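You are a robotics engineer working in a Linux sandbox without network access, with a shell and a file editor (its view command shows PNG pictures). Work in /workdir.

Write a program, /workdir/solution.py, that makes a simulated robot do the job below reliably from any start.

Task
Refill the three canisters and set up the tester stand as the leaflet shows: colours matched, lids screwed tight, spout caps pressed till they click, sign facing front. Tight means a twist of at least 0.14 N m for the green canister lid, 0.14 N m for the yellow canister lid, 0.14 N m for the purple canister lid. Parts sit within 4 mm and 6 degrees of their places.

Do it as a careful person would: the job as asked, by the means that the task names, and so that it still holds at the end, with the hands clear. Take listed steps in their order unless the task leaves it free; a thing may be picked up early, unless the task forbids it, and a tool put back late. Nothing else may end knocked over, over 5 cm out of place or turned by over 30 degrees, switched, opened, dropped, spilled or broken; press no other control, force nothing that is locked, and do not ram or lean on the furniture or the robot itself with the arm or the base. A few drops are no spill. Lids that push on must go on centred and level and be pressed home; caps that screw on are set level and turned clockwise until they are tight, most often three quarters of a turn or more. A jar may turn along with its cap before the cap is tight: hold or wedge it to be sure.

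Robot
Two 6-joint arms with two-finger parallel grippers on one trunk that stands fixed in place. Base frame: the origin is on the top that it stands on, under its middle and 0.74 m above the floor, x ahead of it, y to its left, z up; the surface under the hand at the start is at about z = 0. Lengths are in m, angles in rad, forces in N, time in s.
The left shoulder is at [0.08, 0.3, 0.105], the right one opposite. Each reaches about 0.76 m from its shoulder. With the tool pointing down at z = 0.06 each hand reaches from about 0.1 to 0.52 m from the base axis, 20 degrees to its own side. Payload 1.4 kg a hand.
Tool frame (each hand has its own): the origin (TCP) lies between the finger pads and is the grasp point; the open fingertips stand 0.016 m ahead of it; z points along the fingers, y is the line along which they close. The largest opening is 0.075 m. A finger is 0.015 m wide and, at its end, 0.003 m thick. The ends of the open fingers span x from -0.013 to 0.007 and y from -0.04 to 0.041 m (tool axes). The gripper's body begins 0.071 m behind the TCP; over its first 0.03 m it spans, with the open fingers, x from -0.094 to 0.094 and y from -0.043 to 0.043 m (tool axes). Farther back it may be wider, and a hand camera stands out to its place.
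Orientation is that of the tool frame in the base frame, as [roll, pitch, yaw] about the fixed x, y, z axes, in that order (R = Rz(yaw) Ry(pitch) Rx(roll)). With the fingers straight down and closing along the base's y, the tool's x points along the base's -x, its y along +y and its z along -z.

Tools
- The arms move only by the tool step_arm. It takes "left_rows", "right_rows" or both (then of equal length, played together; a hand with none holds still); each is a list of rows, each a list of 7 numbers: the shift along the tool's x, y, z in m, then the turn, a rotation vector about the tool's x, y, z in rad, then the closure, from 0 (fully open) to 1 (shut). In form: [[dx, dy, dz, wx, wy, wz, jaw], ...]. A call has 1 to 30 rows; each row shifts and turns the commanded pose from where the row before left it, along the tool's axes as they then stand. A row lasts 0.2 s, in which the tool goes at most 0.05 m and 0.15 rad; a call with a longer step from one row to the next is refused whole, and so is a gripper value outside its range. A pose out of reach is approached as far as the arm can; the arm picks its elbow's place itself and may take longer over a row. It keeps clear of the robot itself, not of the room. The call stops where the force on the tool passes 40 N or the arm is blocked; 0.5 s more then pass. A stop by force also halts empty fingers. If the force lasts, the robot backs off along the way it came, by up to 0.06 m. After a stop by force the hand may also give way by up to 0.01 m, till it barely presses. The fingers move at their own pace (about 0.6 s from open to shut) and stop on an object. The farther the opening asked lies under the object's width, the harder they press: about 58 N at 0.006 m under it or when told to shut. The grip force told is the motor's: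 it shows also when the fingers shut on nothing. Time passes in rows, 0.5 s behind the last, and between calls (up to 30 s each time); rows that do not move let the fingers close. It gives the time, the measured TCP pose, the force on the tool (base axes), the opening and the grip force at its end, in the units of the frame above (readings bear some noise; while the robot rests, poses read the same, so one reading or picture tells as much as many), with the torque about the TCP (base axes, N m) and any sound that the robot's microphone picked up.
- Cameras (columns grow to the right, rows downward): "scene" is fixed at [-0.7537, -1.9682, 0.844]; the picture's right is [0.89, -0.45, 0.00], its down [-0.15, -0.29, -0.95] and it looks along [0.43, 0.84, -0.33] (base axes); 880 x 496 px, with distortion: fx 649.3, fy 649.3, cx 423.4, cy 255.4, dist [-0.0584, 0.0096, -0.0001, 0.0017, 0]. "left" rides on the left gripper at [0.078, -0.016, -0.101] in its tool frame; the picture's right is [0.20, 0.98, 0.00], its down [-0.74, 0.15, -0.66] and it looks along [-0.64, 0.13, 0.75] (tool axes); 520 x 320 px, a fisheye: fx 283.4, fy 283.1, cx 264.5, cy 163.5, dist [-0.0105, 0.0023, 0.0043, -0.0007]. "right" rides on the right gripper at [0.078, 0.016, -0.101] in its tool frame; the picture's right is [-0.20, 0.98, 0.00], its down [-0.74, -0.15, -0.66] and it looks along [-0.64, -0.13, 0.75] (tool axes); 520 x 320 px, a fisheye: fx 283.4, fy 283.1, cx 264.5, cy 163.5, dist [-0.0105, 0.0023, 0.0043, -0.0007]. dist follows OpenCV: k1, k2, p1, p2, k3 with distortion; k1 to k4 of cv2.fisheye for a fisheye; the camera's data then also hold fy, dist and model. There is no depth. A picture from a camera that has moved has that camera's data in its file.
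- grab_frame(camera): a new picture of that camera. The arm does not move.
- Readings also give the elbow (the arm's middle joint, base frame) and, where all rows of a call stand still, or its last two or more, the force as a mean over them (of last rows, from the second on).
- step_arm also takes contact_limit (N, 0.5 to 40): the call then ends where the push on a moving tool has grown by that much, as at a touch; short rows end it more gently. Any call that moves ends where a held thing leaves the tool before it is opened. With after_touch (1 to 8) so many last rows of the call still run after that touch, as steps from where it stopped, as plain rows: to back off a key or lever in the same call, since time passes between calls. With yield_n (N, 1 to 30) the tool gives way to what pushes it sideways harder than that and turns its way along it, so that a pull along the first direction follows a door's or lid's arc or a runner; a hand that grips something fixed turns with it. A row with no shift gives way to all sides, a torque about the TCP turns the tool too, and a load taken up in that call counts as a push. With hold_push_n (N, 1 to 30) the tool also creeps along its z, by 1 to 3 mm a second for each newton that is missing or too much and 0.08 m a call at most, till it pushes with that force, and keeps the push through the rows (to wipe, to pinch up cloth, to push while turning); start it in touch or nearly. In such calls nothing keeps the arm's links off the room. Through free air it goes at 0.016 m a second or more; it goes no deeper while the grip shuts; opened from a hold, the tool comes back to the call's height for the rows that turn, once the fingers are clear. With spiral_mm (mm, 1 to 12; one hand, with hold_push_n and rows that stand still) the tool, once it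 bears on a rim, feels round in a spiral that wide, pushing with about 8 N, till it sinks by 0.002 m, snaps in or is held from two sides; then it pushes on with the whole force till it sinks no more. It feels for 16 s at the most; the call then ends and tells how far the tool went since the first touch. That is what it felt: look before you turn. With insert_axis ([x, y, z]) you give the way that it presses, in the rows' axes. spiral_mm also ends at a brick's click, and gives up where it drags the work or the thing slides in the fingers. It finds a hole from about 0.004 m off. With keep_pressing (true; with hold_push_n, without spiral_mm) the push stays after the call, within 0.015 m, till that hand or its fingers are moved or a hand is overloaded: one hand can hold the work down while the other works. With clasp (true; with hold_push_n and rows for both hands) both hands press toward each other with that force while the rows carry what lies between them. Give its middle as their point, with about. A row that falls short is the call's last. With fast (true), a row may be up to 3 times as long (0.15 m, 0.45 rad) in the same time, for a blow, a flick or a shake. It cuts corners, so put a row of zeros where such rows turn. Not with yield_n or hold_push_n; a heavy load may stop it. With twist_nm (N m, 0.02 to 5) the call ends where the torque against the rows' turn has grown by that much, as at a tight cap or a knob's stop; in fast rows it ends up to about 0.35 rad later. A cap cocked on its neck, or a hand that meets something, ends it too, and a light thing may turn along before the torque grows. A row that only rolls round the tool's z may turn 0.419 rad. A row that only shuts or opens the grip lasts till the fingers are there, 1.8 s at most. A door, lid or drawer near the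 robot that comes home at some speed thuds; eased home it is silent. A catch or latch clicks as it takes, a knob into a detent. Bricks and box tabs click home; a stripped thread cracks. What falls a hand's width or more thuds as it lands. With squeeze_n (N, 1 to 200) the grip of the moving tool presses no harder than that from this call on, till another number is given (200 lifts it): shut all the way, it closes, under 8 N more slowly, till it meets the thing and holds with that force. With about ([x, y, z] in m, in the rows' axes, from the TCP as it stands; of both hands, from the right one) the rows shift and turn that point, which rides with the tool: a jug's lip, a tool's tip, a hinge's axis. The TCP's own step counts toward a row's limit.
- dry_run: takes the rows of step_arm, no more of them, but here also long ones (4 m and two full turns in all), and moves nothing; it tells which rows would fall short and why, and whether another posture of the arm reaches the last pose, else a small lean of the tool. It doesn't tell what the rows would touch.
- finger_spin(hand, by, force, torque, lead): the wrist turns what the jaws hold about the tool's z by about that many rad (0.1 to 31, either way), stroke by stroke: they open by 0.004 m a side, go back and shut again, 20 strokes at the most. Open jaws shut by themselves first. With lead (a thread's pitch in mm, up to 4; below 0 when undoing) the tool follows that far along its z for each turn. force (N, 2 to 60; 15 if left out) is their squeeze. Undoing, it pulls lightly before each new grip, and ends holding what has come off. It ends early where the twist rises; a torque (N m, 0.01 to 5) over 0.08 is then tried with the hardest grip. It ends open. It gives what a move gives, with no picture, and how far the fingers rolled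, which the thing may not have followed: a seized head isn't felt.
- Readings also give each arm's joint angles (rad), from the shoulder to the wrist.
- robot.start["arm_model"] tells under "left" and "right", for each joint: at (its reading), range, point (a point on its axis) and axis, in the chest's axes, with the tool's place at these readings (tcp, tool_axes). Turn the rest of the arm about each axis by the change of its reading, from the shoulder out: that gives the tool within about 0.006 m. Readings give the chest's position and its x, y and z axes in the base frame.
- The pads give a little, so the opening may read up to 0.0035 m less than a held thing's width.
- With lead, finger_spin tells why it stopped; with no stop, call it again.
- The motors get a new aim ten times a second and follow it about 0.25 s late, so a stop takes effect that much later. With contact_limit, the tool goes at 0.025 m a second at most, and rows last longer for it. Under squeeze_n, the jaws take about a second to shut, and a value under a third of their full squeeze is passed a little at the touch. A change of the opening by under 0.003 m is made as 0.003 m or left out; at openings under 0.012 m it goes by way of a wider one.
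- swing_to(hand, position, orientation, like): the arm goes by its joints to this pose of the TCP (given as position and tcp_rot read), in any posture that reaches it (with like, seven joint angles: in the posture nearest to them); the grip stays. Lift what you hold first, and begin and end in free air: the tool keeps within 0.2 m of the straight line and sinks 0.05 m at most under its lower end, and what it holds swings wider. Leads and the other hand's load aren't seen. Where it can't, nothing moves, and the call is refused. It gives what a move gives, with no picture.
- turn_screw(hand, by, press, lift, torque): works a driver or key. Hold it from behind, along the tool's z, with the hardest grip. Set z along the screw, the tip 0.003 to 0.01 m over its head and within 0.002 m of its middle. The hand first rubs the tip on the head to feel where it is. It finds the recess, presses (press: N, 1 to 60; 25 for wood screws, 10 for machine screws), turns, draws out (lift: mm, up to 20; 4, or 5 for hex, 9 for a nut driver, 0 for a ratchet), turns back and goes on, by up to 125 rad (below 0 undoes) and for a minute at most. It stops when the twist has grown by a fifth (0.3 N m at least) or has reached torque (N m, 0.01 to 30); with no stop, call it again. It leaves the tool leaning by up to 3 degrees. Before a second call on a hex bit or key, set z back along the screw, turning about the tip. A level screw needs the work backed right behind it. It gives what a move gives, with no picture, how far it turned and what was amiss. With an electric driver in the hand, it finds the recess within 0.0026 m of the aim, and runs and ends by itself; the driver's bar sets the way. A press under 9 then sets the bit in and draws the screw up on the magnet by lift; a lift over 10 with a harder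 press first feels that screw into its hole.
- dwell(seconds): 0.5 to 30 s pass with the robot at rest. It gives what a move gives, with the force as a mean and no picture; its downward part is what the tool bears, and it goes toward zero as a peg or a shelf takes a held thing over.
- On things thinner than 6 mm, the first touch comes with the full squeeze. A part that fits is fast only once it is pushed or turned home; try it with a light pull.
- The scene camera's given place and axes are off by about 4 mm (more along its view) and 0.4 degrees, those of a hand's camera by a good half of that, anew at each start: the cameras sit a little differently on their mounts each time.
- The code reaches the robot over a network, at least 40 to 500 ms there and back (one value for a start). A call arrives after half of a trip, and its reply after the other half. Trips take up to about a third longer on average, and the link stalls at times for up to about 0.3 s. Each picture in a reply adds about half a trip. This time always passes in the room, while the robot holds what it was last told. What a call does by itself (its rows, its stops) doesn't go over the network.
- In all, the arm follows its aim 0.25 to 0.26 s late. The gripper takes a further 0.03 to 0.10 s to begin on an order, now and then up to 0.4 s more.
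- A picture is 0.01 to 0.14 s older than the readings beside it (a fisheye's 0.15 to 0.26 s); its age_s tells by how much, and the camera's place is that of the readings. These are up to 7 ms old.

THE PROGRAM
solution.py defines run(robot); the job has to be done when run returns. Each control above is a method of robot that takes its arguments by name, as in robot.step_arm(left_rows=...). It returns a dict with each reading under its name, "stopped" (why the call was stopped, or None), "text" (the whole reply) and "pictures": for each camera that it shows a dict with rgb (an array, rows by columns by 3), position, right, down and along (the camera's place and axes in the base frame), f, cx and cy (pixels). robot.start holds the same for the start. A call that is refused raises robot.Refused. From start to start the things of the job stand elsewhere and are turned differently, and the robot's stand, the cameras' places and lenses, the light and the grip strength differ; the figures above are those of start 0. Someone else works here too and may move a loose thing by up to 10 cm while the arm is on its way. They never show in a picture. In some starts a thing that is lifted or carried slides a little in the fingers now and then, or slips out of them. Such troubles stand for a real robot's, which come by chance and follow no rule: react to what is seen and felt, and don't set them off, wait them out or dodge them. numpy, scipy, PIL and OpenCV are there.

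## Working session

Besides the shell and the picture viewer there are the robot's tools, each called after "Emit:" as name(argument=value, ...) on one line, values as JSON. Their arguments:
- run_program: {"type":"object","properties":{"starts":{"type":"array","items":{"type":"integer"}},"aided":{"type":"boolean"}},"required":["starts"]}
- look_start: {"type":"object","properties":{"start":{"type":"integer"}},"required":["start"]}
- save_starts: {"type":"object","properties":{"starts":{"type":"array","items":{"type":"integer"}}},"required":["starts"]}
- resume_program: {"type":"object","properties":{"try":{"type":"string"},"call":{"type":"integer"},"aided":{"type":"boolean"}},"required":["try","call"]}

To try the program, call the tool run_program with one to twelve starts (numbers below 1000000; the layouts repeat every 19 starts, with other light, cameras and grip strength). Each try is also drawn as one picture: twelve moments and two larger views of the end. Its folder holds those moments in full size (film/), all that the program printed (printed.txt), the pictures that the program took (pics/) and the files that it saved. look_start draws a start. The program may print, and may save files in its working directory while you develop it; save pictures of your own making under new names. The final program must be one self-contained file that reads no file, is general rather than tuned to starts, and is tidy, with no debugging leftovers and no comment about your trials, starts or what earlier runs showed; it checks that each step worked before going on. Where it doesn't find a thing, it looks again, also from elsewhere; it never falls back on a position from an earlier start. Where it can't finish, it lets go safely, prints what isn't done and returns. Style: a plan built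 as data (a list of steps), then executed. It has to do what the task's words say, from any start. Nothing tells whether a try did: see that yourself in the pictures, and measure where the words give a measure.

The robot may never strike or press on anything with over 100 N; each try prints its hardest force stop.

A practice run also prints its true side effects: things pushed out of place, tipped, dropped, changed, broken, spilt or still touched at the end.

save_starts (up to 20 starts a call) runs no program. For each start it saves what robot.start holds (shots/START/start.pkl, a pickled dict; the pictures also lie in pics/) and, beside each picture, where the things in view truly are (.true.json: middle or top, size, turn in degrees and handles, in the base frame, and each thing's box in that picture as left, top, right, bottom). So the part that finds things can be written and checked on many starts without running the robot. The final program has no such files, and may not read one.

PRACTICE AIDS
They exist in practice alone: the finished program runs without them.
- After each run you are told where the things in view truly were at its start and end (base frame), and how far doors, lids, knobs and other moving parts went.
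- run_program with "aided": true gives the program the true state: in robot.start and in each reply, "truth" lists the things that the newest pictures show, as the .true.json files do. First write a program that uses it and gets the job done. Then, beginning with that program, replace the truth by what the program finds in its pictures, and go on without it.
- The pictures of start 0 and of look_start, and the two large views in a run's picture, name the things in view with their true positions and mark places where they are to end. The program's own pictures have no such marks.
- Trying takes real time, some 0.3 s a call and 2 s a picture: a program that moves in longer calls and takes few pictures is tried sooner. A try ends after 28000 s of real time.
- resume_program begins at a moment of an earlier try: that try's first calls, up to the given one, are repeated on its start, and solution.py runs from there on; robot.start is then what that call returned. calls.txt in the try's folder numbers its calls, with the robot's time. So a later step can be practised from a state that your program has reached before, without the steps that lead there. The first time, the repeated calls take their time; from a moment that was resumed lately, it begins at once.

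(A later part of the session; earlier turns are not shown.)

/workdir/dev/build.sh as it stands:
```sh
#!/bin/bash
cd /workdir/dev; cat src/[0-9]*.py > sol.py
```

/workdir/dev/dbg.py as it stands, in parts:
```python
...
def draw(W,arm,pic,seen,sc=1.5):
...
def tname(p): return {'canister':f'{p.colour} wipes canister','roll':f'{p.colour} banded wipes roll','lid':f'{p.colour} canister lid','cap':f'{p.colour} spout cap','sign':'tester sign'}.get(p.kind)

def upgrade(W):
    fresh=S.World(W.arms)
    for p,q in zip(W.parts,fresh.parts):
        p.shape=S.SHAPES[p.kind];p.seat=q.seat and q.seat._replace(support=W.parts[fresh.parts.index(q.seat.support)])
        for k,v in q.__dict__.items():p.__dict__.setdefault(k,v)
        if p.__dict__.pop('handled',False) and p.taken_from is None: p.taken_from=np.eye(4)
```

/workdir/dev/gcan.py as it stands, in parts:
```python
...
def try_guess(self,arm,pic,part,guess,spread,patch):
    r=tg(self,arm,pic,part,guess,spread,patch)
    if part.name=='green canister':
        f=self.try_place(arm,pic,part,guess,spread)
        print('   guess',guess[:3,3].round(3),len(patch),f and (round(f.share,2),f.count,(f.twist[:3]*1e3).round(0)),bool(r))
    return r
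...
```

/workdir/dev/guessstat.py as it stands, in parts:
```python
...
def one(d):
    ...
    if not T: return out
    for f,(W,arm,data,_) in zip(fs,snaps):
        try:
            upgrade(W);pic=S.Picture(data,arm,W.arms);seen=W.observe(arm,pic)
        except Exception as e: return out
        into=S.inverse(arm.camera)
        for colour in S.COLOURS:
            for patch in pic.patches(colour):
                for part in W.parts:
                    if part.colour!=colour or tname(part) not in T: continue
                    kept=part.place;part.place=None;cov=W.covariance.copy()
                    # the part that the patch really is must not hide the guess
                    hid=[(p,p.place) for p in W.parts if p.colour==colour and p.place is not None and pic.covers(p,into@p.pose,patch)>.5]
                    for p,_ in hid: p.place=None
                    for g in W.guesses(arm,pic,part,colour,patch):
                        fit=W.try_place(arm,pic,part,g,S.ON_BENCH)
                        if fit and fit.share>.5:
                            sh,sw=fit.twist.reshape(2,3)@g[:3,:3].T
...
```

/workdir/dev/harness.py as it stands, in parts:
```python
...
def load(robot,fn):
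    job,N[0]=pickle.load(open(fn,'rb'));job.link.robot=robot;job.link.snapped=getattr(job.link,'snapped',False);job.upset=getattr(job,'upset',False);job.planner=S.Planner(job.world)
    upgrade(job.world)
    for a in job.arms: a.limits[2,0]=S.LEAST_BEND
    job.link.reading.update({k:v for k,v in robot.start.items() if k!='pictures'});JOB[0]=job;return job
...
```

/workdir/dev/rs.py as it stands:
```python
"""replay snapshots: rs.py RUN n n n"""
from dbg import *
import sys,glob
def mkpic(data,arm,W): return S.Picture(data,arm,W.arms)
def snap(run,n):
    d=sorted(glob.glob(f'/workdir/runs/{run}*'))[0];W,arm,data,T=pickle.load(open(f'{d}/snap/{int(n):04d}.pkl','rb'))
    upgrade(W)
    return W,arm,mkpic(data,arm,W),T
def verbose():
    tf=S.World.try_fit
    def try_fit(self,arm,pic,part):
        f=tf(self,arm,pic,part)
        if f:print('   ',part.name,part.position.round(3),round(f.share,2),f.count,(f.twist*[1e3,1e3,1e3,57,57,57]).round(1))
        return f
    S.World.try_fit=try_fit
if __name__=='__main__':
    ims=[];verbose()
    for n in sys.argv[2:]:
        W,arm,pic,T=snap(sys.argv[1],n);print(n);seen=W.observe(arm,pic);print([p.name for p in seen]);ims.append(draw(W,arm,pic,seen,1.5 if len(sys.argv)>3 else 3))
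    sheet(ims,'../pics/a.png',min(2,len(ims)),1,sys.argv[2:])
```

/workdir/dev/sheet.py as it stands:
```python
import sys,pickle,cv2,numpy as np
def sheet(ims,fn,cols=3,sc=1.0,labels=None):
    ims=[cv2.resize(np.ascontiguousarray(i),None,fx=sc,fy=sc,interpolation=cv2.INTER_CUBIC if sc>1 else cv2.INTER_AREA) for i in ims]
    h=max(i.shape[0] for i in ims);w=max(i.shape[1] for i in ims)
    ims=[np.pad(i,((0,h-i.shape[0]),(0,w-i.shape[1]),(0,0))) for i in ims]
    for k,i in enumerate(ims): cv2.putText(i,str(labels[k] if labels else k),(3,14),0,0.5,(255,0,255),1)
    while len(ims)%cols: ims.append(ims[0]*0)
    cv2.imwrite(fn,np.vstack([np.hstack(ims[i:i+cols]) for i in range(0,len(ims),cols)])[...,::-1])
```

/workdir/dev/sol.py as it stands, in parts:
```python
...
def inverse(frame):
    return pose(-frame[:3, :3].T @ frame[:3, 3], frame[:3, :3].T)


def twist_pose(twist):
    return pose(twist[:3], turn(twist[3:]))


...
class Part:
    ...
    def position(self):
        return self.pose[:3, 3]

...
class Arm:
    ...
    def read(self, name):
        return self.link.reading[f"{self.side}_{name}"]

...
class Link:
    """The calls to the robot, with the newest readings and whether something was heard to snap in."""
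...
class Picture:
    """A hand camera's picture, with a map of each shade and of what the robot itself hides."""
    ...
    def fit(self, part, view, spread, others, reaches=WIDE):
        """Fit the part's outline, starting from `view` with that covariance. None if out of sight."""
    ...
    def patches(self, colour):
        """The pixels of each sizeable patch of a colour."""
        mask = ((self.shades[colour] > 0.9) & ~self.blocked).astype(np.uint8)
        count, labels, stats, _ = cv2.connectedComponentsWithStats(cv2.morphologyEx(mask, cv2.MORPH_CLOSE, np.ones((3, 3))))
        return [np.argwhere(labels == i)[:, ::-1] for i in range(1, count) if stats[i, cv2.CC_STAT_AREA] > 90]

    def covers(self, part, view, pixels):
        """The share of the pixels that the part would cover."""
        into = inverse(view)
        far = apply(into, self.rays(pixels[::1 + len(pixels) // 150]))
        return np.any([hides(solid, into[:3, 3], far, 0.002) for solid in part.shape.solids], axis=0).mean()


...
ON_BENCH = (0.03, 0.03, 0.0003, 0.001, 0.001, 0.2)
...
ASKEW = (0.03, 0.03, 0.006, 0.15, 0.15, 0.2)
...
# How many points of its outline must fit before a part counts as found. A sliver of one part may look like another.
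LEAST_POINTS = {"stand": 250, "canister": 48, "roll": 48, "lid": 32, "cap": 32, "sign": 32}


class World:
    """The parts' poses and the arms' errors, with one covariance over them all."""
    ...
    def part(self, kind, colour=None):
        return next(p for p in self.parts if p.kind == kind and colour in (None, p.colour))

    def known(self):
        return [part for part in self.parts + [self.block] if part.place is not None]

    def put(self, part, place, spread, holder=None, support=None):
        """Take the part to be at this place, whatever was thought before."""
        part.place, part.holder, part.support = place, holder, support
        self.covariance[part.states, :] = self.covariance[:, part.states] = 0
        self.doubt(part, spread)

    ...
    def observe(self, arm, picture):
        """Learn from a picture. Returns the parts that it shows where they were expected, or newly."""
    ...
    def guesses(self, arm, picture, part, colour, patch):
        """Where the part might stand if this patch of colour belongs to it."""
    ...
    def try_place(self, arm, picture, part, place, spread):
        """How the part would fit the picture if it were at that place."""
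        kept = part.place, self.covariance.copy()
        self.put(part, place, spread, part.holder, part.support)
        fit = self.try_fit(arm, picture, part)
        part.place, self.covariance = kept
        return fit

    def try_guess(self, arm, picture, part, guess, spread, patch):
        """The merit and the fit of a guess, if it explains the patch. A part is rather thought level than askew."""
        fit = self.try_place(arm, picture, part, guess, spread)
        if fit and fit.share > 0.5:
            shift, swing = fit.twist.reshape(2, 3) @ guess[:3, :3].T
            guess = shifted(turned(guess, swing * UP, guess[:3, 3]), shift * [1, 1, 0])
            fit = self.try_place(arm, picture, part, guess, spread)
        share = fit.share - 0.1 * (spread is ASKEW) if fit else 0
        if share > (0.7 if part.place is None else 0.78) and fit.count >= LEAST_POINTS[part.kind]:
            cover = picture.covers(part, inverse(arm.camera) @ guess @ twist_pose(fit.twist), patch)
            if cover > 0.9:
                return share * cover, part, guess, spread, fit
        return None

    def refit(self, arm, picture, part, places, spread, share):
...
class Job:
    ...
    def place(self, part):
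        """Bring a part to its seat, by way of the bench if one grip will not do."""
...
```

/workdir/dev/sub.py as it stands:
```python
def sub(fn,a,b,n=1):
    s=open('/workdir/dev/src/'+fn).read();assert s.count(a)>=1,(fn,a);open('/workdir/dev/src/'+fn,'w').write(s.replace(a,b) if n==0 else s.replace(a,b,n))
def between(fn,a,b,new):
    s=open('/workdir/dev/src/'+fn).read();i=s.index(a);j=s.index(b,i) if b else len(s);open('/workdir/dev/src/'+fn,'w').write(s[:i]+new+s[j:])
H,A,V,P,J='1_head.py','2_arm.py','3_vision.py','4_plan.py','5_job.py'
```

```bash
cd /workdir/dev && cp guess.pkl guess_a.pkl && OMP_NUM_THREADS=1 OPENBLAS_NUM_THREADS=1 timeout 570 python guessstat.py 053 054 043 044; cp guess.pkl guess_b.pkl; cat > gs.py <<'E'
import pickle,numpy as np
R=pickle.load(open('guess_a.pkl','rb'))+pickle.load(open('guess_b.pkl','rb'))
R=[r for r in R if r[6]>.9]
for kind in('canister','roll','lid','cap'):
    for c in ('green','yellow','purple'):
        g=[r for r in R if r[2]==kind and r[3]==c and r[7]<.035]
        s=np.array([r[4] for r in g]);print(kind,c,'right',len(g),np.percentile(s,[0,5,25,50]).round(2),'under .7:',(s<=.7).sum())
    w=sorted([r for r in R if r[2]==kind and r[7]>=.035],key=lambda r:-r[4])
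    print('  wrong',len(w),[(r[0][-7:],r[1],r[3][0],round(float(r[4]),2),r[5],round(r[7],2)) for r in w[:14]])
    print('  wrong with most points',[(round(float(r[4]),2),r[5]) for r in sorted(w,key=lambda r:-r[5])[:12]])
E
python gs.py
```

```text
4129 40
canister green right 328 [0.53 0.61 0.7  0.75] under .7: 83
canister yellow right 309 [0.54 0.66 0.74 0.79] under .7: 43
canister purple right 410 [0.59 0.66 0.73 0.77] under .7: 58
  wrong 336 [('start58', '0020', 'y', 1.0, 87, 0.4), ('start74', '0030', 'g', 1.0, 18, 0.23), ('start56', '0007', 'y', 1.0, 114, 0.44), ('start75', '0007', 'y', 1.0, 114, 0.44), ('start45', '0024', 'y', 0.99, 113, 0.42), ('start64', '0024', 'y', 0.99, 113, 0.42), ('start67', '0020', 'y', 0.99, 82, 0.33), ('start45', '0024', 'y', 0.98, 112, 0.42), ('start40', '0020', 'y', 0.98, 104, 0.43), ('start59', '0020', 'y', 0.98, 91, 0.43), ('start45', '0018', 'y', 0.97, 32, 0.4), ('start59', '0036', 'y', 0.96, 76, 0.44), ('start48', '0020', 'y', 0.95, 84, 0.33), ('start55', '0030', 'g', 0.94, 16, 0.24)]
  wrong with most points [(1.0, 114), (1.0, 114), (0.99, 113), (0.99, 113), (0.98, 112), (0.91, 109), (0.91, 109), (0.9, 108), (0.84, 107), (0.86, 106), (0.82, 106), (0.8, 106)]
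roll green right 268 [0.51 0.66 0.72 0.75] under .7: 39
roll yellow right 359 [0.54 0.7  0.75 0.78] under .7: 23
roll purple right 306 [0.6  0.67 0.73 0.77] under .7: 33
  wrong 346 [('start53', '0023', 'g', 1.0, 17, 0.6), ('start72', '0004', 'y', 0.96, 23, 0.73), ('start66', '0007', 'y', 0.94, 29, 0.38), ('start68', '0017', 'p', 0.93, 26, 0.4), ('start66', '0007', 'y', 0.92, 24, 0.38), ('start72', '0004', 'y', 0.91, 21, 0.72), ('start50', '0013', 'g', 0.91, 20, 0.45), ('start66', '0007', 'g', 0.9, 19, 0.67), ('start72', '0022', 'g', 0.9, 18, 0.6), ('start62', '0005', 'p', 0.89, 17, 0.59), ('start49', '0017', 'p', 0.89, 24, 0.4), ('start69', '0028', 'p', 0.88, 23, 0.41), ('start41', '0015', 'y', 0.88, 22, 0.61), ('start70', '0028', 'g', 0.88, 14, 0.51)]
  wrong with most points [(0.57, 80), (0.56, 80), (0.62, 79), (0.55, 79), (0.54, 75), (0.58, 73), (0.54, 72), (0.51, 72), (0.59, 71), (0.53, 71), (0.51, 71), (0.64, 69)]
lid green right 206 [0.74 0.92 0.97 0.99] under .7: 0
lid yellow right 326 [0.68 0.83 0.92 0.97] under .7: 3
lid purple right 328 [0.77 0.89 0.96 0.99] under .7: 0
  wrong 274 [('start70', '0046', 'p', 1.0, 16, 0.33), ('start72', '0031', 'y', 1.0, 18, 0.23), ('start42', '0007', 'p', 1.0, 16, 0.3), ('start46', '0019', 'g', 1.0, 16, 0.25), ('start53', '0032', 'y', 1.0, 16, 0.23), ('start72', '0031', 'y', 1.0, 17, 0.23), ('start73', '0005', 'p', 0.96, 25, 0.22), ('start58', '0022', 'g', 0.94, 16, 0.33), ('start49', '0032', 'p', 0.94, 15, 0.42), ('start68', '0028', 'p', 0.94, 30, 0.22), ('start42', '0038', 'p', 0.93, 27, 0.14), ('start69', '0028', 'p', 0.92, 23, 0.11), ('start60', '0013', 'y', 0.89, 17, 0.25), ('start42', '0019', 'g', 0.89, 16, 0.25)]
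  wrong with most points [(0.58, 52), (0.57, 50), (0.57, 50), (0.53, 48), (0.54, 47), (0.54, 47), (0.54, 47), (0.53, 47), (0.52, 47), (0.53, 46), (0.52, 46), (0.52, 46)]
cap green right 316 [0.55 0.75 0.85 0.91] under .7: 7
cap yellow right 337 [0.6  0.8  0.92 0.96] under .7: 5
cap purple right 316 [0.54 0.68 0.84 0.9 ] under .7: 24
  wrong 132 [('start65', '0017', 'y', 1.0, 22, 0.41), ('start70', '0005', 'g', 0.92, 22, 0.17), ('start76', '0005', 'g', 0.9, 26, 0.26), ('start70', '0005', 'g', 0.88, 23, 0.18), ('start57', '0005', 'g', 0.85, 17, 0.26), ('start50', '0034', 'g', 0.82, 37, 0.11), ('start57', '0005', 'g', 0.82, 23, 0.26), ('start76', '0005', 'g', 0.81, 26, 0.26), ('start69', '0024', 'p', 0.79, 19, 0.04), ('start60', '0015', 'y', 0.77, 17, 0.64), ('start41', '0015', 'y', 0.76, 26, 0.64), ('start45', '0031', 'g', 0.76, 26, 0.2), ('start57', '0036', 'p', 0.76, 19, 0.56), ('start70', '0070', 'y', 0.76, 19, 0.4)]
  wrong with most points [(0.63, 45), (0.61, 43), (0.82, 37), (0.53, 34), (0.53, 32), (0.44, 31), (0.71, 29), (0.56, 28), (0.43, 27), (0.9, 26), (0.81, 26), (0.76, 26)]
```

```bash
cd /workdir/dev && cat > gs2.py <<'E'
import pickle,numpy as np,collections
R=pickle.load(open('guess_a.pkl','rb'))+pickle.load(open('guess_b.pkl','rb'))
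w=sorted([r for r in R if r[6]>.9 and r[2]=='canister' and r[7]>=.035 and r[5]>=60 and r[4]>.55],key=lambda r:-r[4])
print(len(w),collections.Counter(r[3] for r in w))
for r in w[:60]: print(r[0],r[1],r[3],round(float(r[4]),2),r[5],round(r[7],2),end=' | ')
E
python gs2.py; cat > gs3.py <<'E'
from rs import *
ims=[];lab=[]
for a in sys.argv[1:]:
    run,n,colour=a.split(':')
    W,arm,pic,T=snap(run,n);seen=W.observe(arm,pic);into=S.inverse(arm.camera);part=W.part('canister',colour)
    best=None
    for patch in pic.patches(colour):
        part.place=None
        hid=[(p,p.place) for p in W.parts if p.colour==colour and p.place is not None and pic.covers(p,into@p.pose,patch)>.5]
        for p,_ in hid: p.place=None
        for g in W.guesses(arm,pic,part,colour,patch):
            t=W.try_guess(arm,pic,part,g,S.ON_BENCH,patch)
            if t and (best is None or t[0]>best[0][0]): best=(t,[p.name for p,_ in hid])
        for p,pl in hid: p.place=pl
    if best:
        t=best[0];W.put(part,t[2]@S.twist_pose(t[4].twist),S.ON_BENCH);print(a,part.position.round(3),best[1],t[4].share,t[4].count,[p.name for p in seen],T.get(tname(part),{}).get('centre'))
        for p in W.parts:
            if p is not part: p.place=None
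    ims.append(draw(W,arm,pic,[part],1.7));lab.append(a)
sheet(ims,'../pics/a.png',2,1,lab)
E
python gs3.py $(python - <<'E'
import pickle
R=pickle.load(open('guess_a.pkl','rb'))+pickle.load(open('guess_b.pkl','rb'))
w=sorted([r for r in R if r[6]>.9 and r[2]=='canister' and r[7]>=.035 and r[5]>=60],key=lambda r:-r[4])
print(' '.join(f"{r[0].strip('/')}:{r[1]}:{r[3]}" for r in [w[0],w[1],w[3],w[5]]))
E
)
```

```text
155 Counter({'yellow': 123, 'purple': 16, 'green': 16})
/055_start58 0020 yellow 1.0 87 0.4 | /053_start56 0007 yellow 1.0 114 0.44 | /054_start75 0007 yellow 1.0 114 0.44 | /044_start45 0024 yellow 0.99 113 0.42 | /053_start64 0024 yellow 0.99 113 0.42 | /054_start67 0020 yellow 0.99 82 0.33 | /043_start45 0024 yellow 0.98 112 0.42 | /043_start40 0020 yellow 0.98 104 0.43 | /053_start59 0020 yellow 0.98 91 0.43 | /053_start59 0036 yellow 0.96 76 0.44 | /043_start48 0020 yellow 0.95 84 0.33 | /054_start78 0036 yellow 0.94 76 0.44 | /055_start58 0036 yellow 0.91 109 0.41 | /054_start77 0036 yellow 0.91 109 0.41 | /053_start63 0019 yellow 0.9 76 0.42 | /053_start58 0036 yellow 0.9 108 0.41 | /043_start48 0036 yellow 0.89 81 0.34 | /054_start73 0019 yellow 0.88 61 0.4 | /043_start40 0036 yellow 0.88 85 0.44 | /055_start63 0019 yellow 0.87 80 0.42 | /054_start67 0036 yellow 0.87 85 0.34 | /054_start74 0036 purple 0.86 64 0.35 | 059_start126 0064 yellow 0.86 106 0.44 | /044_start45 0020 yellow 0.84 107 0.44 | /043_start44 0019 yellow 0.82 83 0.42 | /043_start45 0020 yellow 0.82 106 0.44 | /055_start70 0036 yellow 0.82 92 0.46 | /054_start70 0036 yellow 0.81 91 0.46 | /044_start51 0036 yellow 0.81 92 0.46 | /043_start44 0007 yellow 0.8 106 0.43 | /044_start53 0030 purple 0.8 91 0.33 | /055_start63 0007 yellow 0.79 104 0.43 | /053_start63 0007 yellow 0.79 104 0.44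 | /054_start73 0007 yellow 0.79 104 0.42 | /054_start74 0020 yellow 0.79 104 0.37 | /055_start74 0020 yellow 0.78 104 0.37 | /053_start64 0020 yellow 0.78 104 0.45 | /054_start69 0020 yellow 0.78 104 0.45 | /055_start72 0029 purple 0.77 88 0.33 | /053_start56 0019 green 0.77 88 0.22 | /053_start66 0007 green 0.77 88 0.23 | /053_start55 0020 yellow 0.77 104 0.37 | /055_start70 0100 yellow 0.76 104 0.44 | /054_start75 0019 green 0.76 87 0.22 | /055_start55 0020 yellow 0.76 103 0.37 | /044_start54 0007 yellow 0.76 103 0.41 | /053_start57 0020 yellow 0.76 104 0.42 | /053_start64 0020 purple 0.75 86 0.31 | /055_start57 0020 yellow 0.75 104 0.43 | /043_start41 0020 yellow 0.75 104 0.46 | /044_start51 0020 yellow 0.75 104 0.45 | /054_start76 0020 yellow 0.75 103 0.43 | /043_start41 0020 purple 0.75 75 0.3 | /053_start63 0019 green 0.75 84 0.26 | /055_start76 0020 yellow 0.75 103 0.42 | /043_start45 0020 purple 0.75 85 0.31 | /055_start70 0090 yellow 0.74 102 0.45 | 059_start126 0053 yellow 0.74 102 0.45 | 059_start126 0020 yellow 0.74 101 0.45 | /055_start70 0020 yellow 0.74 103 0.44 | 055_start58:0020:yellow [ 0.337 -0.168  0.   ] [] 1.0 87 ['stand', 'yellow lid', 'purple canister', 'purple roll', 'sign', 'green cap', 'purple cap'] [0.524, 0.185, 0.05]
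053_start56:0007:yellow [0.329 0.136 0.   ] [] 1.0 114 ['stand', 'green cap', 'yellow cap', 'yellow lid', 'purple canister', 'purple lid'] [0.514, 0.537, 0.05]
044_start45:0024:yellow [0.338 0.335 0.   ] [] 0.9912280701754386 113 ['stand', 'green lid', 'yellow lid', 'purple lid', 'green canister', 'purple canister', 'green cap', 'yellow cap', 'sign', 'purple roll'] [0.404, 0.751, 0.05]
054_start67:0020:yellow [ 0.33  -0.171  0.   ] [] 0.9879518072289156 82 ['stand', 'green lid', 'yellow lid', 'yellow roll', 'green roll', 'yellow cap', 'sign'] [0.499, 0.116, 0.05]
```

View /workdir/pics/a.png

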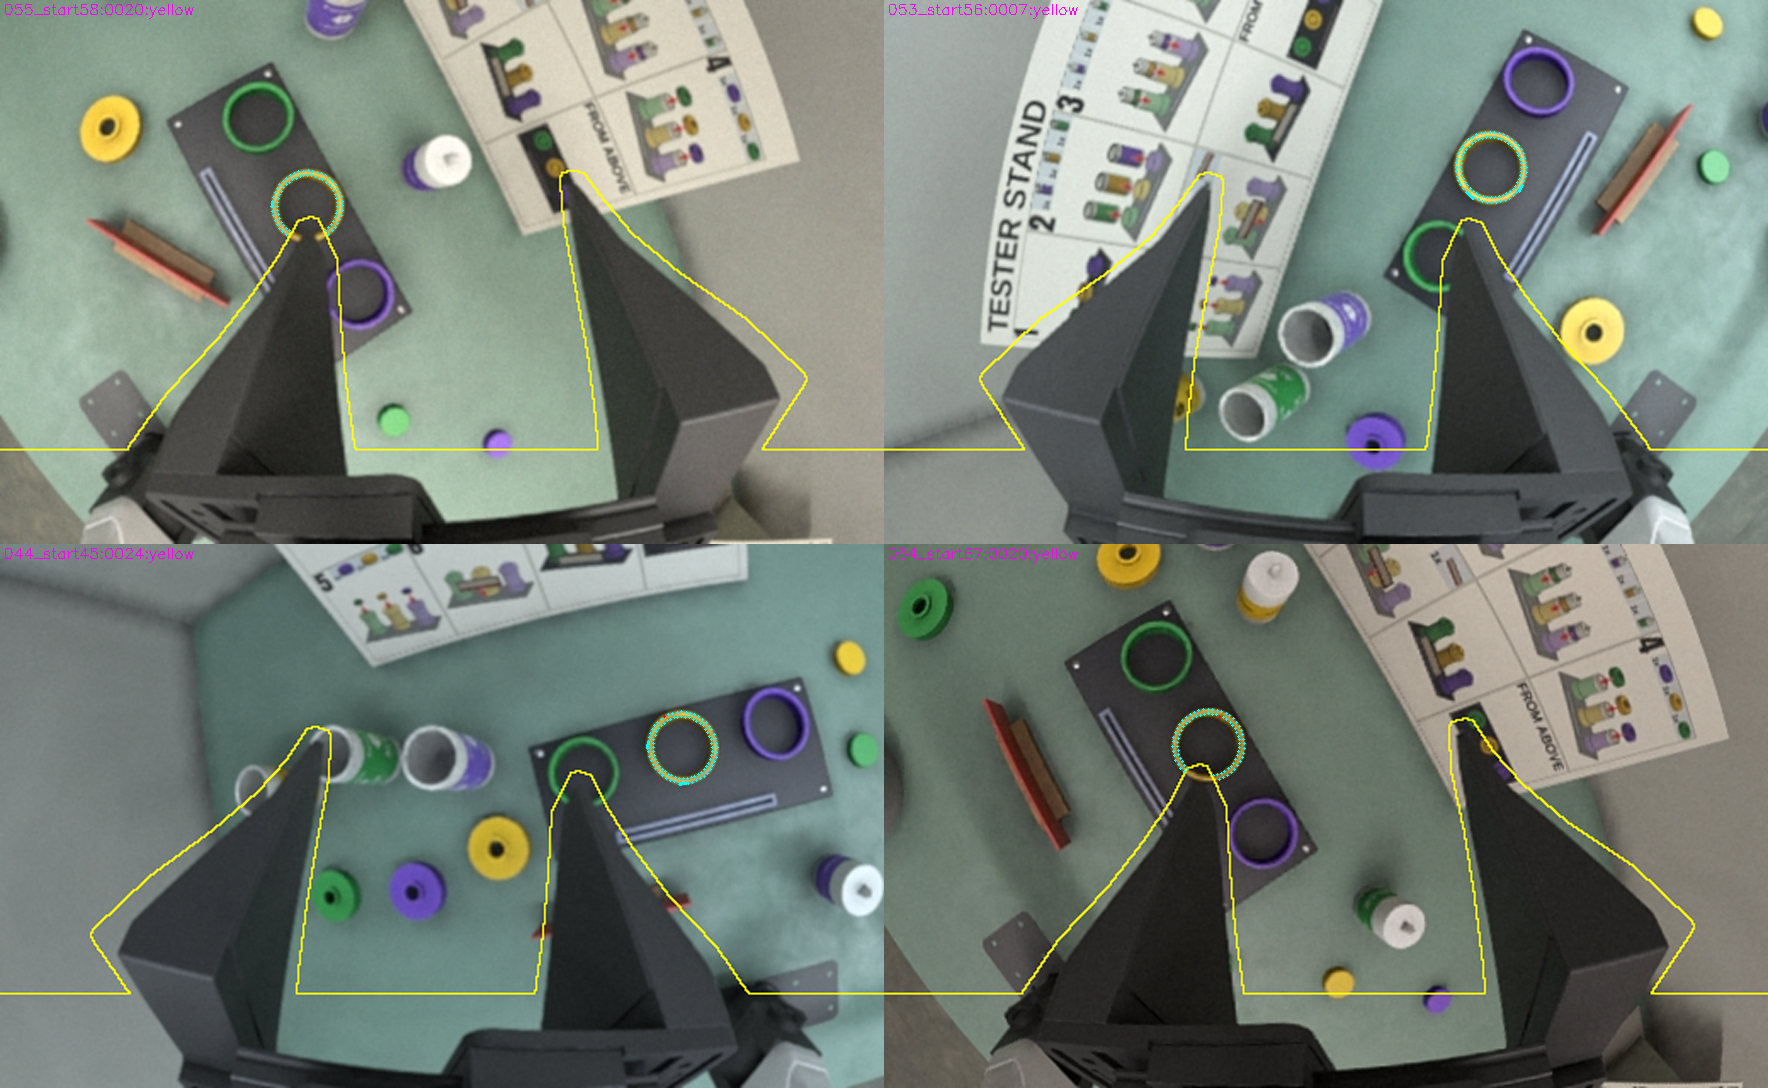

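```bash
cd /workdir/dev && python - <<'E'
s=open('guessstat.py').read()
s=s.replace("""                for part in W.parts:
                    if part.colour!=colour""","""                if W.stand.place is None or pic.covers(W.stand,into@W.stand.pose,patch)>.5: continue
                for part in W.parts:
                    if part.colour!=colour""")
open('guessstat.py','w').write(s)
E
OMP_NUM_THREADS=1 OPENBLAS_NUM_THREADS=1 timeout 575 python guessstat.py 055 059 053 054 043 044; cp guess.pkl guess_a.pkl; python -c "import pickle;pickle.dump([],open('guess_b.pkl','wb'))"; python gs.py | grep -A2 -E "canister|roll purple" | cut -c1-900
```

```text
5131 53
canister green right 324 [0.53 0.61 0.7  0.75] under .7: 83
canister yellow right 301 [0.54 0.65 0.74 0.8 ] under .7: 41
canister purple right 402 [0.59 0.66 0.73 0.77] under .7: 56
  wrong 95 [('start51', '0034', 'p', 0.84, 26, 0.41), ('start60', '0018', 'y', 0.83, 29, 0.3), ('start55', '0018', 'y', 0.83, 24, 0.17), ('start69', '0018', 'y', 0.81, 29, 0.36), ('start50', '0018', 'y', 0.8, 28, 0.36), ('start74', '0032', 'p', 0.79, 19, 0.33), ('start55', '0022', 'y', 0.77, 24, 0.69), ('start74', '0022', 'y', 0.77, 24, 0.69), ('tart126', '0018', 'y', 0.77, 27, 0.36), ('start74', '0032', 'p', 0.77, 20, 0.33), ('start70', '0034', 'p', 0.75, 18, 0.41), ('start55', '0032', 'p', 0.75, 21, 0.33), ('start74', '0018', 'y', 0.74, 23, 0.17), ('start60', '0018', 'y', 0.74, 25, 0.3)]
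  wrong with most points [(0.71, 30), (0.67, 30), (0.65, 30), (0.83, 29), (0.81, 29), (0.8, 28), (0.77, 27), (0.64, 27), (0.61, 27), (0.55, 27), (0.54, 27), (0.84, 26)]
--
roll purple right 306 [0.6  0.67 0.73 0.77] under .7: 33
  wrong 315 [('start53', '0023', 'g', 1.0, 17, 0.6), ('start72', '0004', 'y', 0.96, 23, 0.73), ('start66', '0007', 'y', 0.94, 29, 0.38), ('start68', '0017', 'p', 0.93, 26, 0.4), ('start66', '0007', 'y', 0.92, 24, 0.38), ('start72', '0004', 'y', 0.91, 21, 0.72), ('start50', '0013', 'g', 0.91, 20, 0.45), ('start66', '0007', 'g', 0.9, 19, 0.67), ('start72', '0022', 'g', 0.9, 18, 0.6), ('start62', '0005', 'p', 0.89, 17, 0.59), ('start49', '0017', 'p', 0.89, 24, 0.4), ('start69', '0028', 'p', 0.88, 23, 0.41), ('start41', '0015', 'y', 0.88, 22, 0.61), ('start40', '0018', 'y', 0.88, 14, 0.92)]
  wrong with most points [(0.57, 80), (0.56, 80), (0.62, 79), (0.55, 79), (0.54, 75), (0.58, 73), (0.54, 72), (0.51, 72), (0.59, 71), (0.53, 71), (0.51, 71), (0.64, 69)]
```

```bash
cd /workdir/dev && cat > gs4.py <<'E'
import pickle,numpy as np,collections
R=[r for r in pickle.load(open('guess_a.pkl','rb')) if r[6]>.9]
L={'canister':48,'roll':48,'lid':32,'cap':32}
for kind in L:
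    best=collections.defaultdict(list)
    for r in R:
        if r[2]==kind and r[7]<.035 and r[5]>=L[kind]: best[r[0],r[3]].append((round(float(r[4]),2),r[5]))
    w=sorted(best.items(),key=lambda kv:max(kv[1]))[:7]
    print(kind,len(best));[print('  ',k,sorted(v)[::-1][:6]) for k,v in w]
g=[r for r in R if r[2]=='canister' and r[7]<.035 and .6<r[4]<=.7]
print('canister .6-.7',len(g),np.percentile([r[5] for r in g],[0,10,25,50,75]),'offset',np.percentile([r[7] for r in g],[50,90,100]).round(3))
E
python gs4.py
```

```text
canister 159
   ('/055_start70', 'yellow') [(0.69, 66), (0.68, 131), (0.68, 129), (0.67, 130), (0.67, 48), (0.61, 66)]
   ('/043_start45', 'yellow') [(0.71, 64)]
   ('/054_start70', 'yellow') [(0.71, 136), (0.7, 48), (0.69, 133), (0.65, 72)]
   ('/053_start64', 'yellow') [(0.73, 66)]
   ('/043_start45', 'green') [(0.73, 133), (0.72, 124), (0.71, 110), (0.57, 75)]
   ('/044_start45', 'green') [(0.73, 133), (0.73, 114), (0.71, 129), (0.68, 117), (0.66, 123), (0.58, 77)]
   ('/043_start40', 'yellow') [(0.74, 83), (0.72, 103)]
roll 159
   ('/043_start45', 'purple') [(0.7, 88), (0.64, 59)]
   ('/055_start77', 'green') [(0.7, 92)]
   ('/054_start77', 'green') [(0.72, 93)]
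   ('/053_start64', 'green') [(0.72, 96), (0.69, 84)]
   ('/055_start74', 'green') [(0.73, 98), (0.72, 100)]
   ('/043_start45', 'green') [(0.73, 99), (0.66, 81)]
   ('/053_start55', 'green') [(0.73, 102), (0.72, 93)]
lid 159
   ('/054_start70', 'green') [(0.84, 69)]
   ('/054_start78', 'yellow') [(0.94, 59), (0.92, 69), (0.9, 78), (0.84, 75)]
   ('/055_start70', 'green') [(0.96, 47), (0.88, 72)]
   ('/043_start40', 'yellow') [(0.97, 34), (0.96, 74), (0.95, 83), (0.92, 69), (0.73, 41)]
   ('/053_start57', 'green') [(0.97, 60), (0.97, 37), (0.76, 52)]
   ('/054_start67', 'yellow') [(0.97, 66), (0.97, 64), (0.95, 84), (0.94, 66), (0.92, 82), (0.91, 78)]
   ('/053_start59', 'yellow') [(0.97, 84), (0.97, 77), (0.93, 71), (0.88, 50)]
cap 159
   ('/054_start75', 'purple') [(0.73, 40), (0.66, 37)]
   ('/053_start56', 'purple') [(0.76, 42)]
   ('/044_start49', 'purple') [(0.82, 54), (0.79, 38), (0.72, 44)]
   ('/044_start51', 'purple') [(0.87, 62), (0.69, 41)]
   ('/053_start62', 'purple') [(0.88, 38), (0.85, 55), (0.73, 35), (0.71, 42)]
   ('/043_start48', 'green') [(0.88, 59), (0.55, 35)]
   ('/054_start69', 'purple') [(0.88, 59), (0.85, 60), (0.75, 42)]
canister .6-.7 163 [ 17.   39.   62.5 102.  117.5] offset [0.008 0.014 0.023]
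```

```bash
cd /workdir/dev && export OMP_NUM_THREADS=1 OPENBLAS_NUM_THREADS=1 && sed -i 's/end=int(re.search(r"== place \\\[.green canister.\\\] after call (\\d+)",open(d+.\/trace.txt.).read()).group(1))/m=re.search(r"== place \\[.green canister.\\] after call (\\d+)",open(d+"\/trace.txt").read());end=int(m.group(1)) if m else 999/' resurvey.py && grep -n "end=" resurvey.py && mkdir -p old && cp sol.py dbg.py sheet.py resurvey.py old/ && python - <<'E'
from sub import *
sub(V,'''        share = fit.share - 0.1 * (spread is ASKEW) if fit else 0
        if share > (0.7 if part.place is None else 0.78) and fit.count >= LEAST_POINTS[part.kind]:
            cover = picture.covers(part, inverse(arm.camera) @ guess @ twist_pose(fit.twist), patch)
            if cover > 0.9:
                return share * cover, part, guess, spread, fit
        return None
''','''        if not fit or fit.count < LEAST_POINTS[part.kind]:
            return None
        share = fit.share - 0.1 * (spread is ASKEW)
        plain = spread is ON_BENCH and part.kind in ("canister", "roll") and fit.count >= MANY_POINTS
        if share > (0.7 if part.place is None else 0.78) - 0.1 * plain:
            cover = picture.covers(part, inverse(arm.camera) @ guess @ twist_pose(fit.twist), patch)
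            if cover > 0.9:
                return share * cover, part, guess, spread, fit
        return None
''')
sub(V,'''"cap": 32, "sign": 32}
''','''"cap": 32, "sign": 32}
# With so many, a smaller share of an upright canister's or roll's outline will do: their sides are faint in dim light.
MANY_POINTS = 90
''')
E
./build.sh; diff sol.py final_v47.py; (cd old && timeout 560 python resurvey.py 059 055 054 053 044 043 > ../rs_old.txt 2>&1) & (timeout 560 python resurvey.py 059 055 054 053 044 043 > rs_new.txt 2>&1); wait; diff rs_old.txt rs_new.txt; wc -l rs_old.txt rs_new.txt; grep -v "phantom \[\] END unknown \[\] wrong \[\]" rs_new.txt
```

```text
13:    m=re.search(r"== place \[.green canister.\] after call (\d+)",open(d+"/trace.txt").read());end=int(m.group(1)) if m else 999
716,717d715
< # With so many, a smaller share of an upright canister's or roll's outline will do: their sides are faint in dim light.
< MANY_POINTS = 90
925,929c923,924
<         if not fit or fit.count < LEAST_POINTS[part.kind]:
<             return None
<         share = fit.share - 0.1 * (spread is ASKEW)
<         plain = spread is ON_BENCH and part.kind in ("canister", "roll") and fit.count >= MANY_POINTS
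<         if share > (0.7 if part.place is None else 0.78) - 0.1 * plain:
---
>         share = fit.share - 0.1 * (spread is ASKEW) if fit else 0
>         if share > (0.7 if part.place is None else 0.78) and fit.count >= LEAST_POINTS[part.kind]:
10c10
< /044_start45 phantom [] END unknown ['yellow canister'] wrong []
---
> /044_start45 phantom [] END unknown ['yellow canister', 'sign'] wrong []
18c18
< /053_start56 phantom [] END unknown ['purple cap'] wrong []
---
> /053_start56 phantom [] END unknown [] wrong []
48c48
< /055_start70 phantom [] END unknown ['yellow canister'] wrong []
---
> /055_start70 phantom [] END unknown [] wrong []
52,55c52,55
< /055_start77 phantom [] END unknown ['green roll'] wrong []
< 059_start126 phantom [] END unknown ['green canister'] wrong []
< ('canister', False) 156 [ 48.   55.5 101.  129.  150. ]
< ('cap', False) 158 [37.   41.   57.25 63.5  71.  ]
---
> /055_start77 phantom [] END unknown [] wrong []
> 059_start126 phantom [] END unknown [] wrong []
> ('canister', False) 158 [ 48.   55.7 102.5 125.5 150. ]
> ('cap', False) 159 [37. 41. 57. 63. 71.]
58,60c58,60
< ('roll', False) 158 [ 48.  59.  84.  98. 125.]
< ('sign', False) 54 [ 45.   49.3  64.   74.  119. ]
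< ('stand', False) 66 [259. 287. 341. 439. 568.]
---
> ('roll', False) 159 [ 48.   59.   84.5  97.  125. ]
> ('sign', False) 54 [ 43.   49.3  64.   73.  119. ]
> ('stand', False) 65 [259. 287. 340. 440. 568.]
  60 rs_old.txt
  60 rs_new.txt
 120 total
/044_start45 phantom [] END unknown ['yellow canister', 'sign'] wrong []
/044_start53 phantom ['#06 purple cap'] END unknown [] wrong []
/054_start75 phantom [] END unknown ['purple cap'] wrong []
('canister', False) 158 [ 48.   55.7 102.5 125.5 150. ]
('cap', False) 159 [37. 41. 57. 63. 71.]
('cap', True) 1 [34. 34. 34. 34. 34.]
('lid', False) 161 [32. 34. 52. 68. 90.]
('roll', False) 159 [ 48.   59.   84.5  97.  125. ]
('sign', False) 54 [ 43.   49.3  64.   73.  119. ]
('stand', False) 65 [259. 287. 340. 440. 568.]
```

```bash
cd /workdir/dev && cat > one.py <<'E'
from dbg import *
import sys,glob
S.Link.__getstate__=lambda s:s.__dict__
tg=S.World.try_guess
def try_guess(self,arm,pic,part,guess,spread,patch):
    r=tg(self,arm,pic,part,guess,spread,patch)
    if part.kind=='sign':
        f=self.try_place(arm,pic,part,guess,spread);print('     sign guess',guess[:3,3].round(3),f and (round(f.share,2),f.count),r and (round(r[-1].share,2),r[-1].count))
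    return r
S.World.try_guess=try_guess
d=sys.argv[1];fs=sorted(glob.glob(d+'/snap/*.pkl'))[:17];snaps=[pickle.load(open(f,'rb')) for f in fs]
W=snaps[0][0];upgrade(W)
for f,(W2,a2,data,_) in zip(fs,snaps):
    arm=next(a for a in W.arms if a.side==a2.side);arm.link.reading=a2.link.reading
    seen=W.observe(arm,S.Picture(data,arm,W.arms));print(f[-8:-4],arm.side[0],' '.join((p.colour or ' ')[0]+p.kind[:3] for p in seen))
E
cp one.py old/; python one.py /workdir/runs/044_start45 > /tmp/n.txt; (cd old; python one.py /workdir/runs/044_start45 > /tmp/o.txt); diff -y -W 170 /tmp/o.txt /tmp/n.txt
```

```text
0006 l gcap ycap pcap									0006 l gcap ycap pcap
0008 l gcap ycap pcap  sta yrol								0008 l gcap ycap pcap  sta yrol
     sign guess [0.205 0.421 0.005] (np.float64(0.67), 85) (np.float64(0.82), 104)  |	     sign guess [0.205 0.421 0.005] (np.float64(0.71), 89) None
0010 l  sta ylid plid rsig							    |	0010 l  sta ylid pcan plid
0012 l  sta yrol gcap ycap pcap								0012 l  sta yrol gcap ycap pcap
0014 l  sta ylid plid ycap pcan							    |	0014 l  sta ylid plid pcan ycap gcan
0016 l  sta ylid plid pcan glid							    |	0016 l  sta ylid plid gcan pcan glid
0018 l  sta ylid plid pcan rsig gcan						    |	     sign guess [0.208 0.438 0.005] (np.float64(0.5), 58) None
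										    >	0018 l  sta ylid plid gcan pcan
0020 l  sta yrol gcap ycap pcap								0020 l  sta yrol gcap ycap pcap
0024 l  sta glid ylid plid gcan pcan gcap ycap rsig prol			    |	0024 l  sta glid ylid plid gcan pcan gcap ycap prol
0026 l 											0026 l 
0029 r yrol gcap ycap pcap grol								0029 r yrol gcap ycap pcap grol
0031 r yrol pcap									0031 r yrol pcap
0033 r pcap										0033 r pcap
0035 r 											0035 r 
0037 r 											0037 r 
0039 r yrol prol gcap ycap								0039 r yrol prol gcap ycap
0041 r 											0041 r 
```

```bash
cd /workdir/dev && cat > one2.py <<'E'
from dbg import *
import sys,glob
S.Link.__getstate__=lambda s:s.__dict__
tp=S.World.try_place;L=[]
def try_place(self,arm,pic,part,place,spread):
    f=tp(self,arm,pic,part,place,spread)
    if part.kind=='sign' and f:
        print('    sign',place[:3,3].round(4),round(f.share,2),f.count,(f.twist*[1e3,1e3,1e3,57,57,57]).round(1));L.append(place@S.twist_pose(f.twist))
    return f
S.World.try_place=try_place
d=sys.argv[1];fs=sorted(glob.glob(d+'/snap/*.pkl'))[:3];snaps=[pickle.load(open(f,'rb')) for f in fs]
W=snaps[0][0];upgrade(W)
for f,(W2,a2,data,T) in zip(fs,snaps):
    arm=next(a for a in W.arms if a.side==a2.side);arm.link.reading=a2.link.reading
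    pic=S.Picture(data,arm,W.arms);seen=W.observe(arm,pic)
for p in W.known():
    if tname(p) in T: print(p.name,p.position.round(3),T[tname(p)]['centre'])
if W.sign.place is None: W.sign.place=L[-1]
print([round(pic.covers(W.sign,S.inverse(arm.camera)@W.sign.pose,p),2) for p in pic.patches('red')])
cv2.imwrite(sys.argv[2],draw(W,arm,pic,seen,3)[...,::-1])
E
cp one2.py old/; python one2.py /workdir/runs/044_start45 /workdir/pics/a.png; (cd old; python one2.py /workdir/runs/044_start45 /workdir/pics/b.png)
```

```text
    sign [0.2054 0.4205 0.005 ] 0.71 89 [ -1.4 -13.5   0.1  -0.   -0.    0.5]
    sign [0.2041 0.407  0.005 ] 0.6 76 [-0.1 -0.   0.3 -0.   0.1 -0.2]
yellow lid [0.289 0.53  0.   ] [0.285, 0.526, 0.012]
purple lid [0.263 0.633 0.   ] [0.259, 0.628, 0.012]
purple canister [0.381 0.544 0.   ] [0.377, 0.539, 0.05]
yellow roll [0.227 0.009 0.   ] [0.224, 0.005, 0.051]
green cap [0.295 0.144 0.   ] [0.293, 0.141, 0.007]
yellow cap [ 0.385  0.129 -0.   ] [0.382, 0.125, 0.007]
purple cap [ 0.176 -0.134 -0.   ] [0.173, -0.137, 0.007]
[np.float64(1.0)]
    sign [0.2055 0.4207 0.005 ] 0.67 85 [ -1.3 -13.2   0.1  -0.   -0.    0.4]
    sign [0.2043 0.4075 0.005 ] 0.82 104 [-0.2 24.5  0.6 -0.   0.2  0.2]
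yellow lid [0.289 0.53  0.   ] [0.285, 0.526, 0.012]
purple lid [0.263 0.632 0.   ] [0.259, 0.628, 0.012]
yellow roll [0.227 0.008 0.   ] [0.224, 0.005, 0.051]
green cap [0.295 0.143 0.   ] [0.293, 0.141, 0.007]
yellow cap [ 0.385  0.128 -0.   ] [0.382, 0.125, 0.007]
purple cap [ 0.176 -0.134 -0.   ] [0.173, -0.137, 0.007]
sign [0.204 0.431 0.005] [0.2, 0.429, 0.028]
[np.float64(1.0)]
```

View /workdir/pics/a.png

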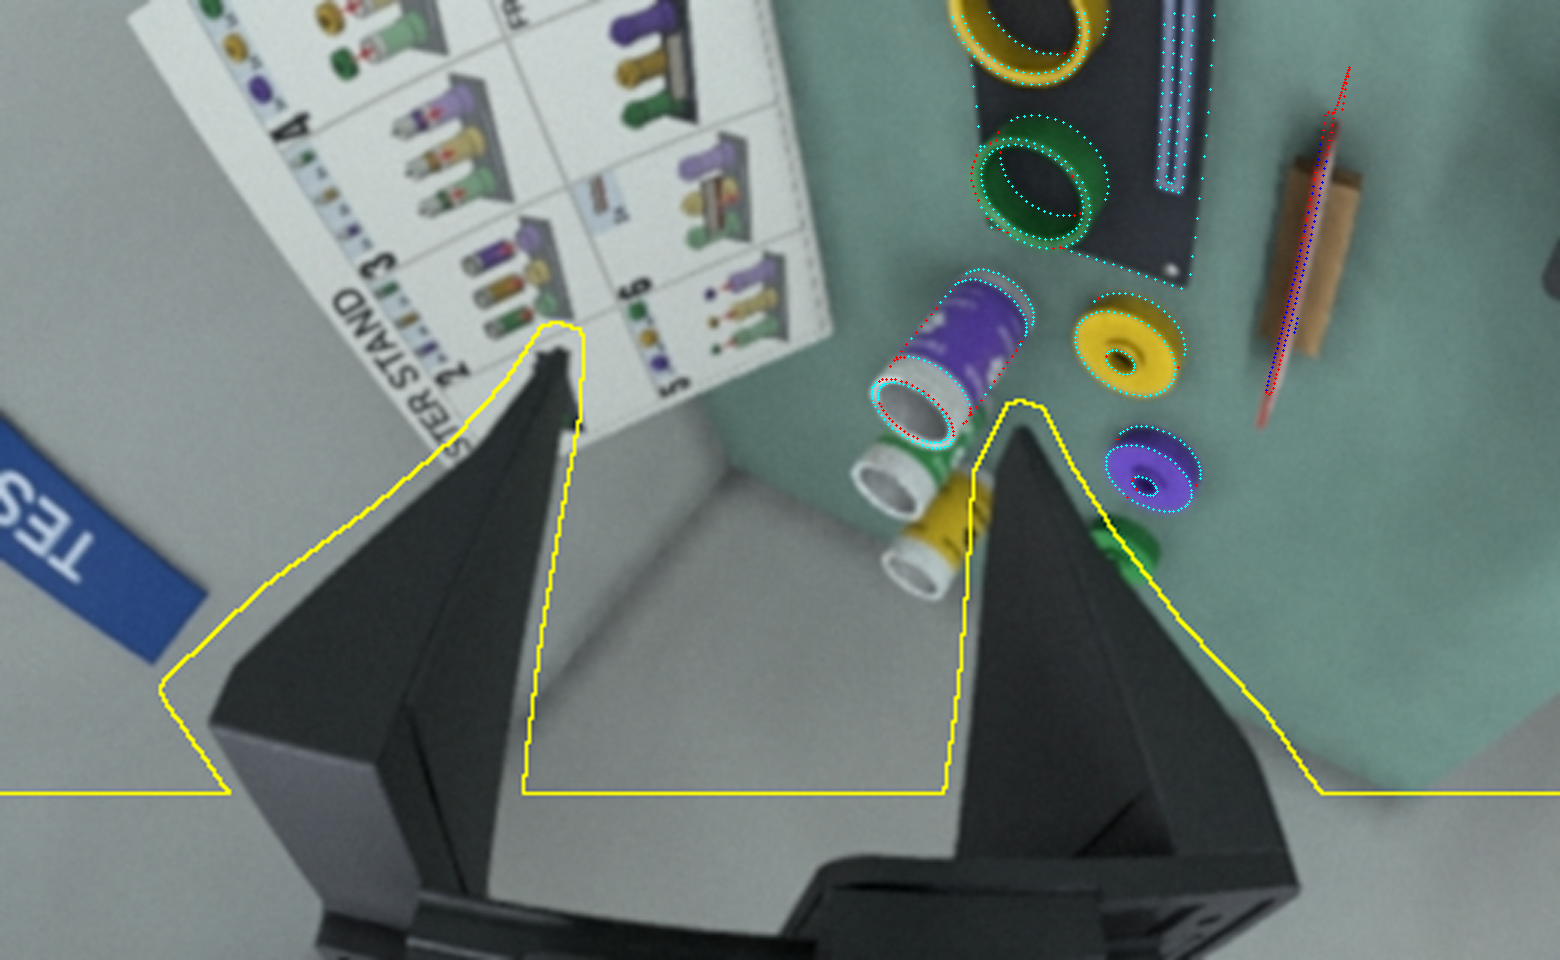

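```bash
cd /workdir && cp dev/sol.py dev/final_v48.py && cp -r dev/src dev/src_v48 && cp dev/final_v48.py solution.py && python -m pyflakes solution.py 2>&1 | head; python -c "import ast;ast.parse(open('solution.py').read())" && cat dev/fin.py dev/rollpics.py dev/lastpics.py
```

```text
python3.13: No module named pyflakes
"""final truth of aided runs: fin.py RUNPREFIX"""
from dbg import *
import sys,glob
for d in sorted(glob.glob(f'/workdir/runs/{sys.argv[1]}*')):
    L=pickle.load(open(d+'/log.pkl','rb'));T={}
    for l in L:
        for t in l[3].get('truth',[]):T[t['name']]=t
    s=T['tester sign'];print(d[-11:],len(L),'sign',s['centre'],s['yaw'],s['tilt'],'caps',[(T[f'{c} spout cap']['centre'][2]) for c in S.COLOURS],'lids',[(T[f'{c} canister lid']['centre'][2],T[f'{c} canister lid']['tilt']) for c in S.COLOURS],'rolls',[T[f'{c} banded wipes roll']['centre'][2] for c in S.COLOURS])
import sys,glob,cv2,json,numpy as np
from sheet import sheet
SY={1:-.17,2:-.17,10:-.17,0:-.07,3:-.07,12:-.07,13:-.07,17:-.07,15:-.02,6:.08,16:.08,18:.13,7:.33}
def tcp(j,side):
    s=1 if side=='left' else -1
    M=np.array([[.2*s,.98,0],[-.74,.15*s,-.66],[-.64,.13*s,.75]]).T
    C=np.array([j['right'],j['down'],j['along']]).T
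    return np.array(j['position'])-C@np.linalg.inv(M)@[.078,-.016*s,-.101]
ims=[];lab=[]
for d in sorted(glob.glob(f'/workdir/runs/{sys.argv[1]}*')):
    n=int(d.split('start')[-1]);sy=SY.get(n%19,.03)
    fs=sorted(glob.glob(d+'/pics/*_left.png')+glob.glob(d+'/pics/*_right.png'),key=lambda p:int(p.split('/')[-1].split('_')[0]))
    P=[tcp(json.load(open(f[:-3]+'json')),f.split('_')[-1][:-4]) for f in fs]
    for c,y in zip('GYP',(.095,0,-.095)):
        k=[i for i,p in enumerate(P) if np.hypot(p[0]-.336,p[1]-sy-y)<.045 and .168<p[2]<.23 and i>30]
        f=fs[k[0]] if k else fs[0]
        ims.append(cv2.imread(f)[20:290,110:430,::-1]);lab.append(f'{n}{c} '+f.split('/')[-1][:3])
sheet(ims,'../pics/rolls.png',6,.85,lab)
import sys,glob,cv2
from sheet import sheet
ims=[];lab=[]
for d in sorted(glob.glob(f'/workdir/runs/{sys.argv[1]}*')):
    f=sorted(glob.glob(d+'/pics/*_left.png')+glob.glob(d+'/pics/*_right.png'),key=lambda p:int(p.split('/')[-1].split('_')[0]))[-1]
    ims.append(cv2.imread(f)[...,::-1]);lab.append(d.split('_')[-1]+' '+f.split('/')[-1])
sheet(ims,'../pics/last.png',3,1,lab)
```

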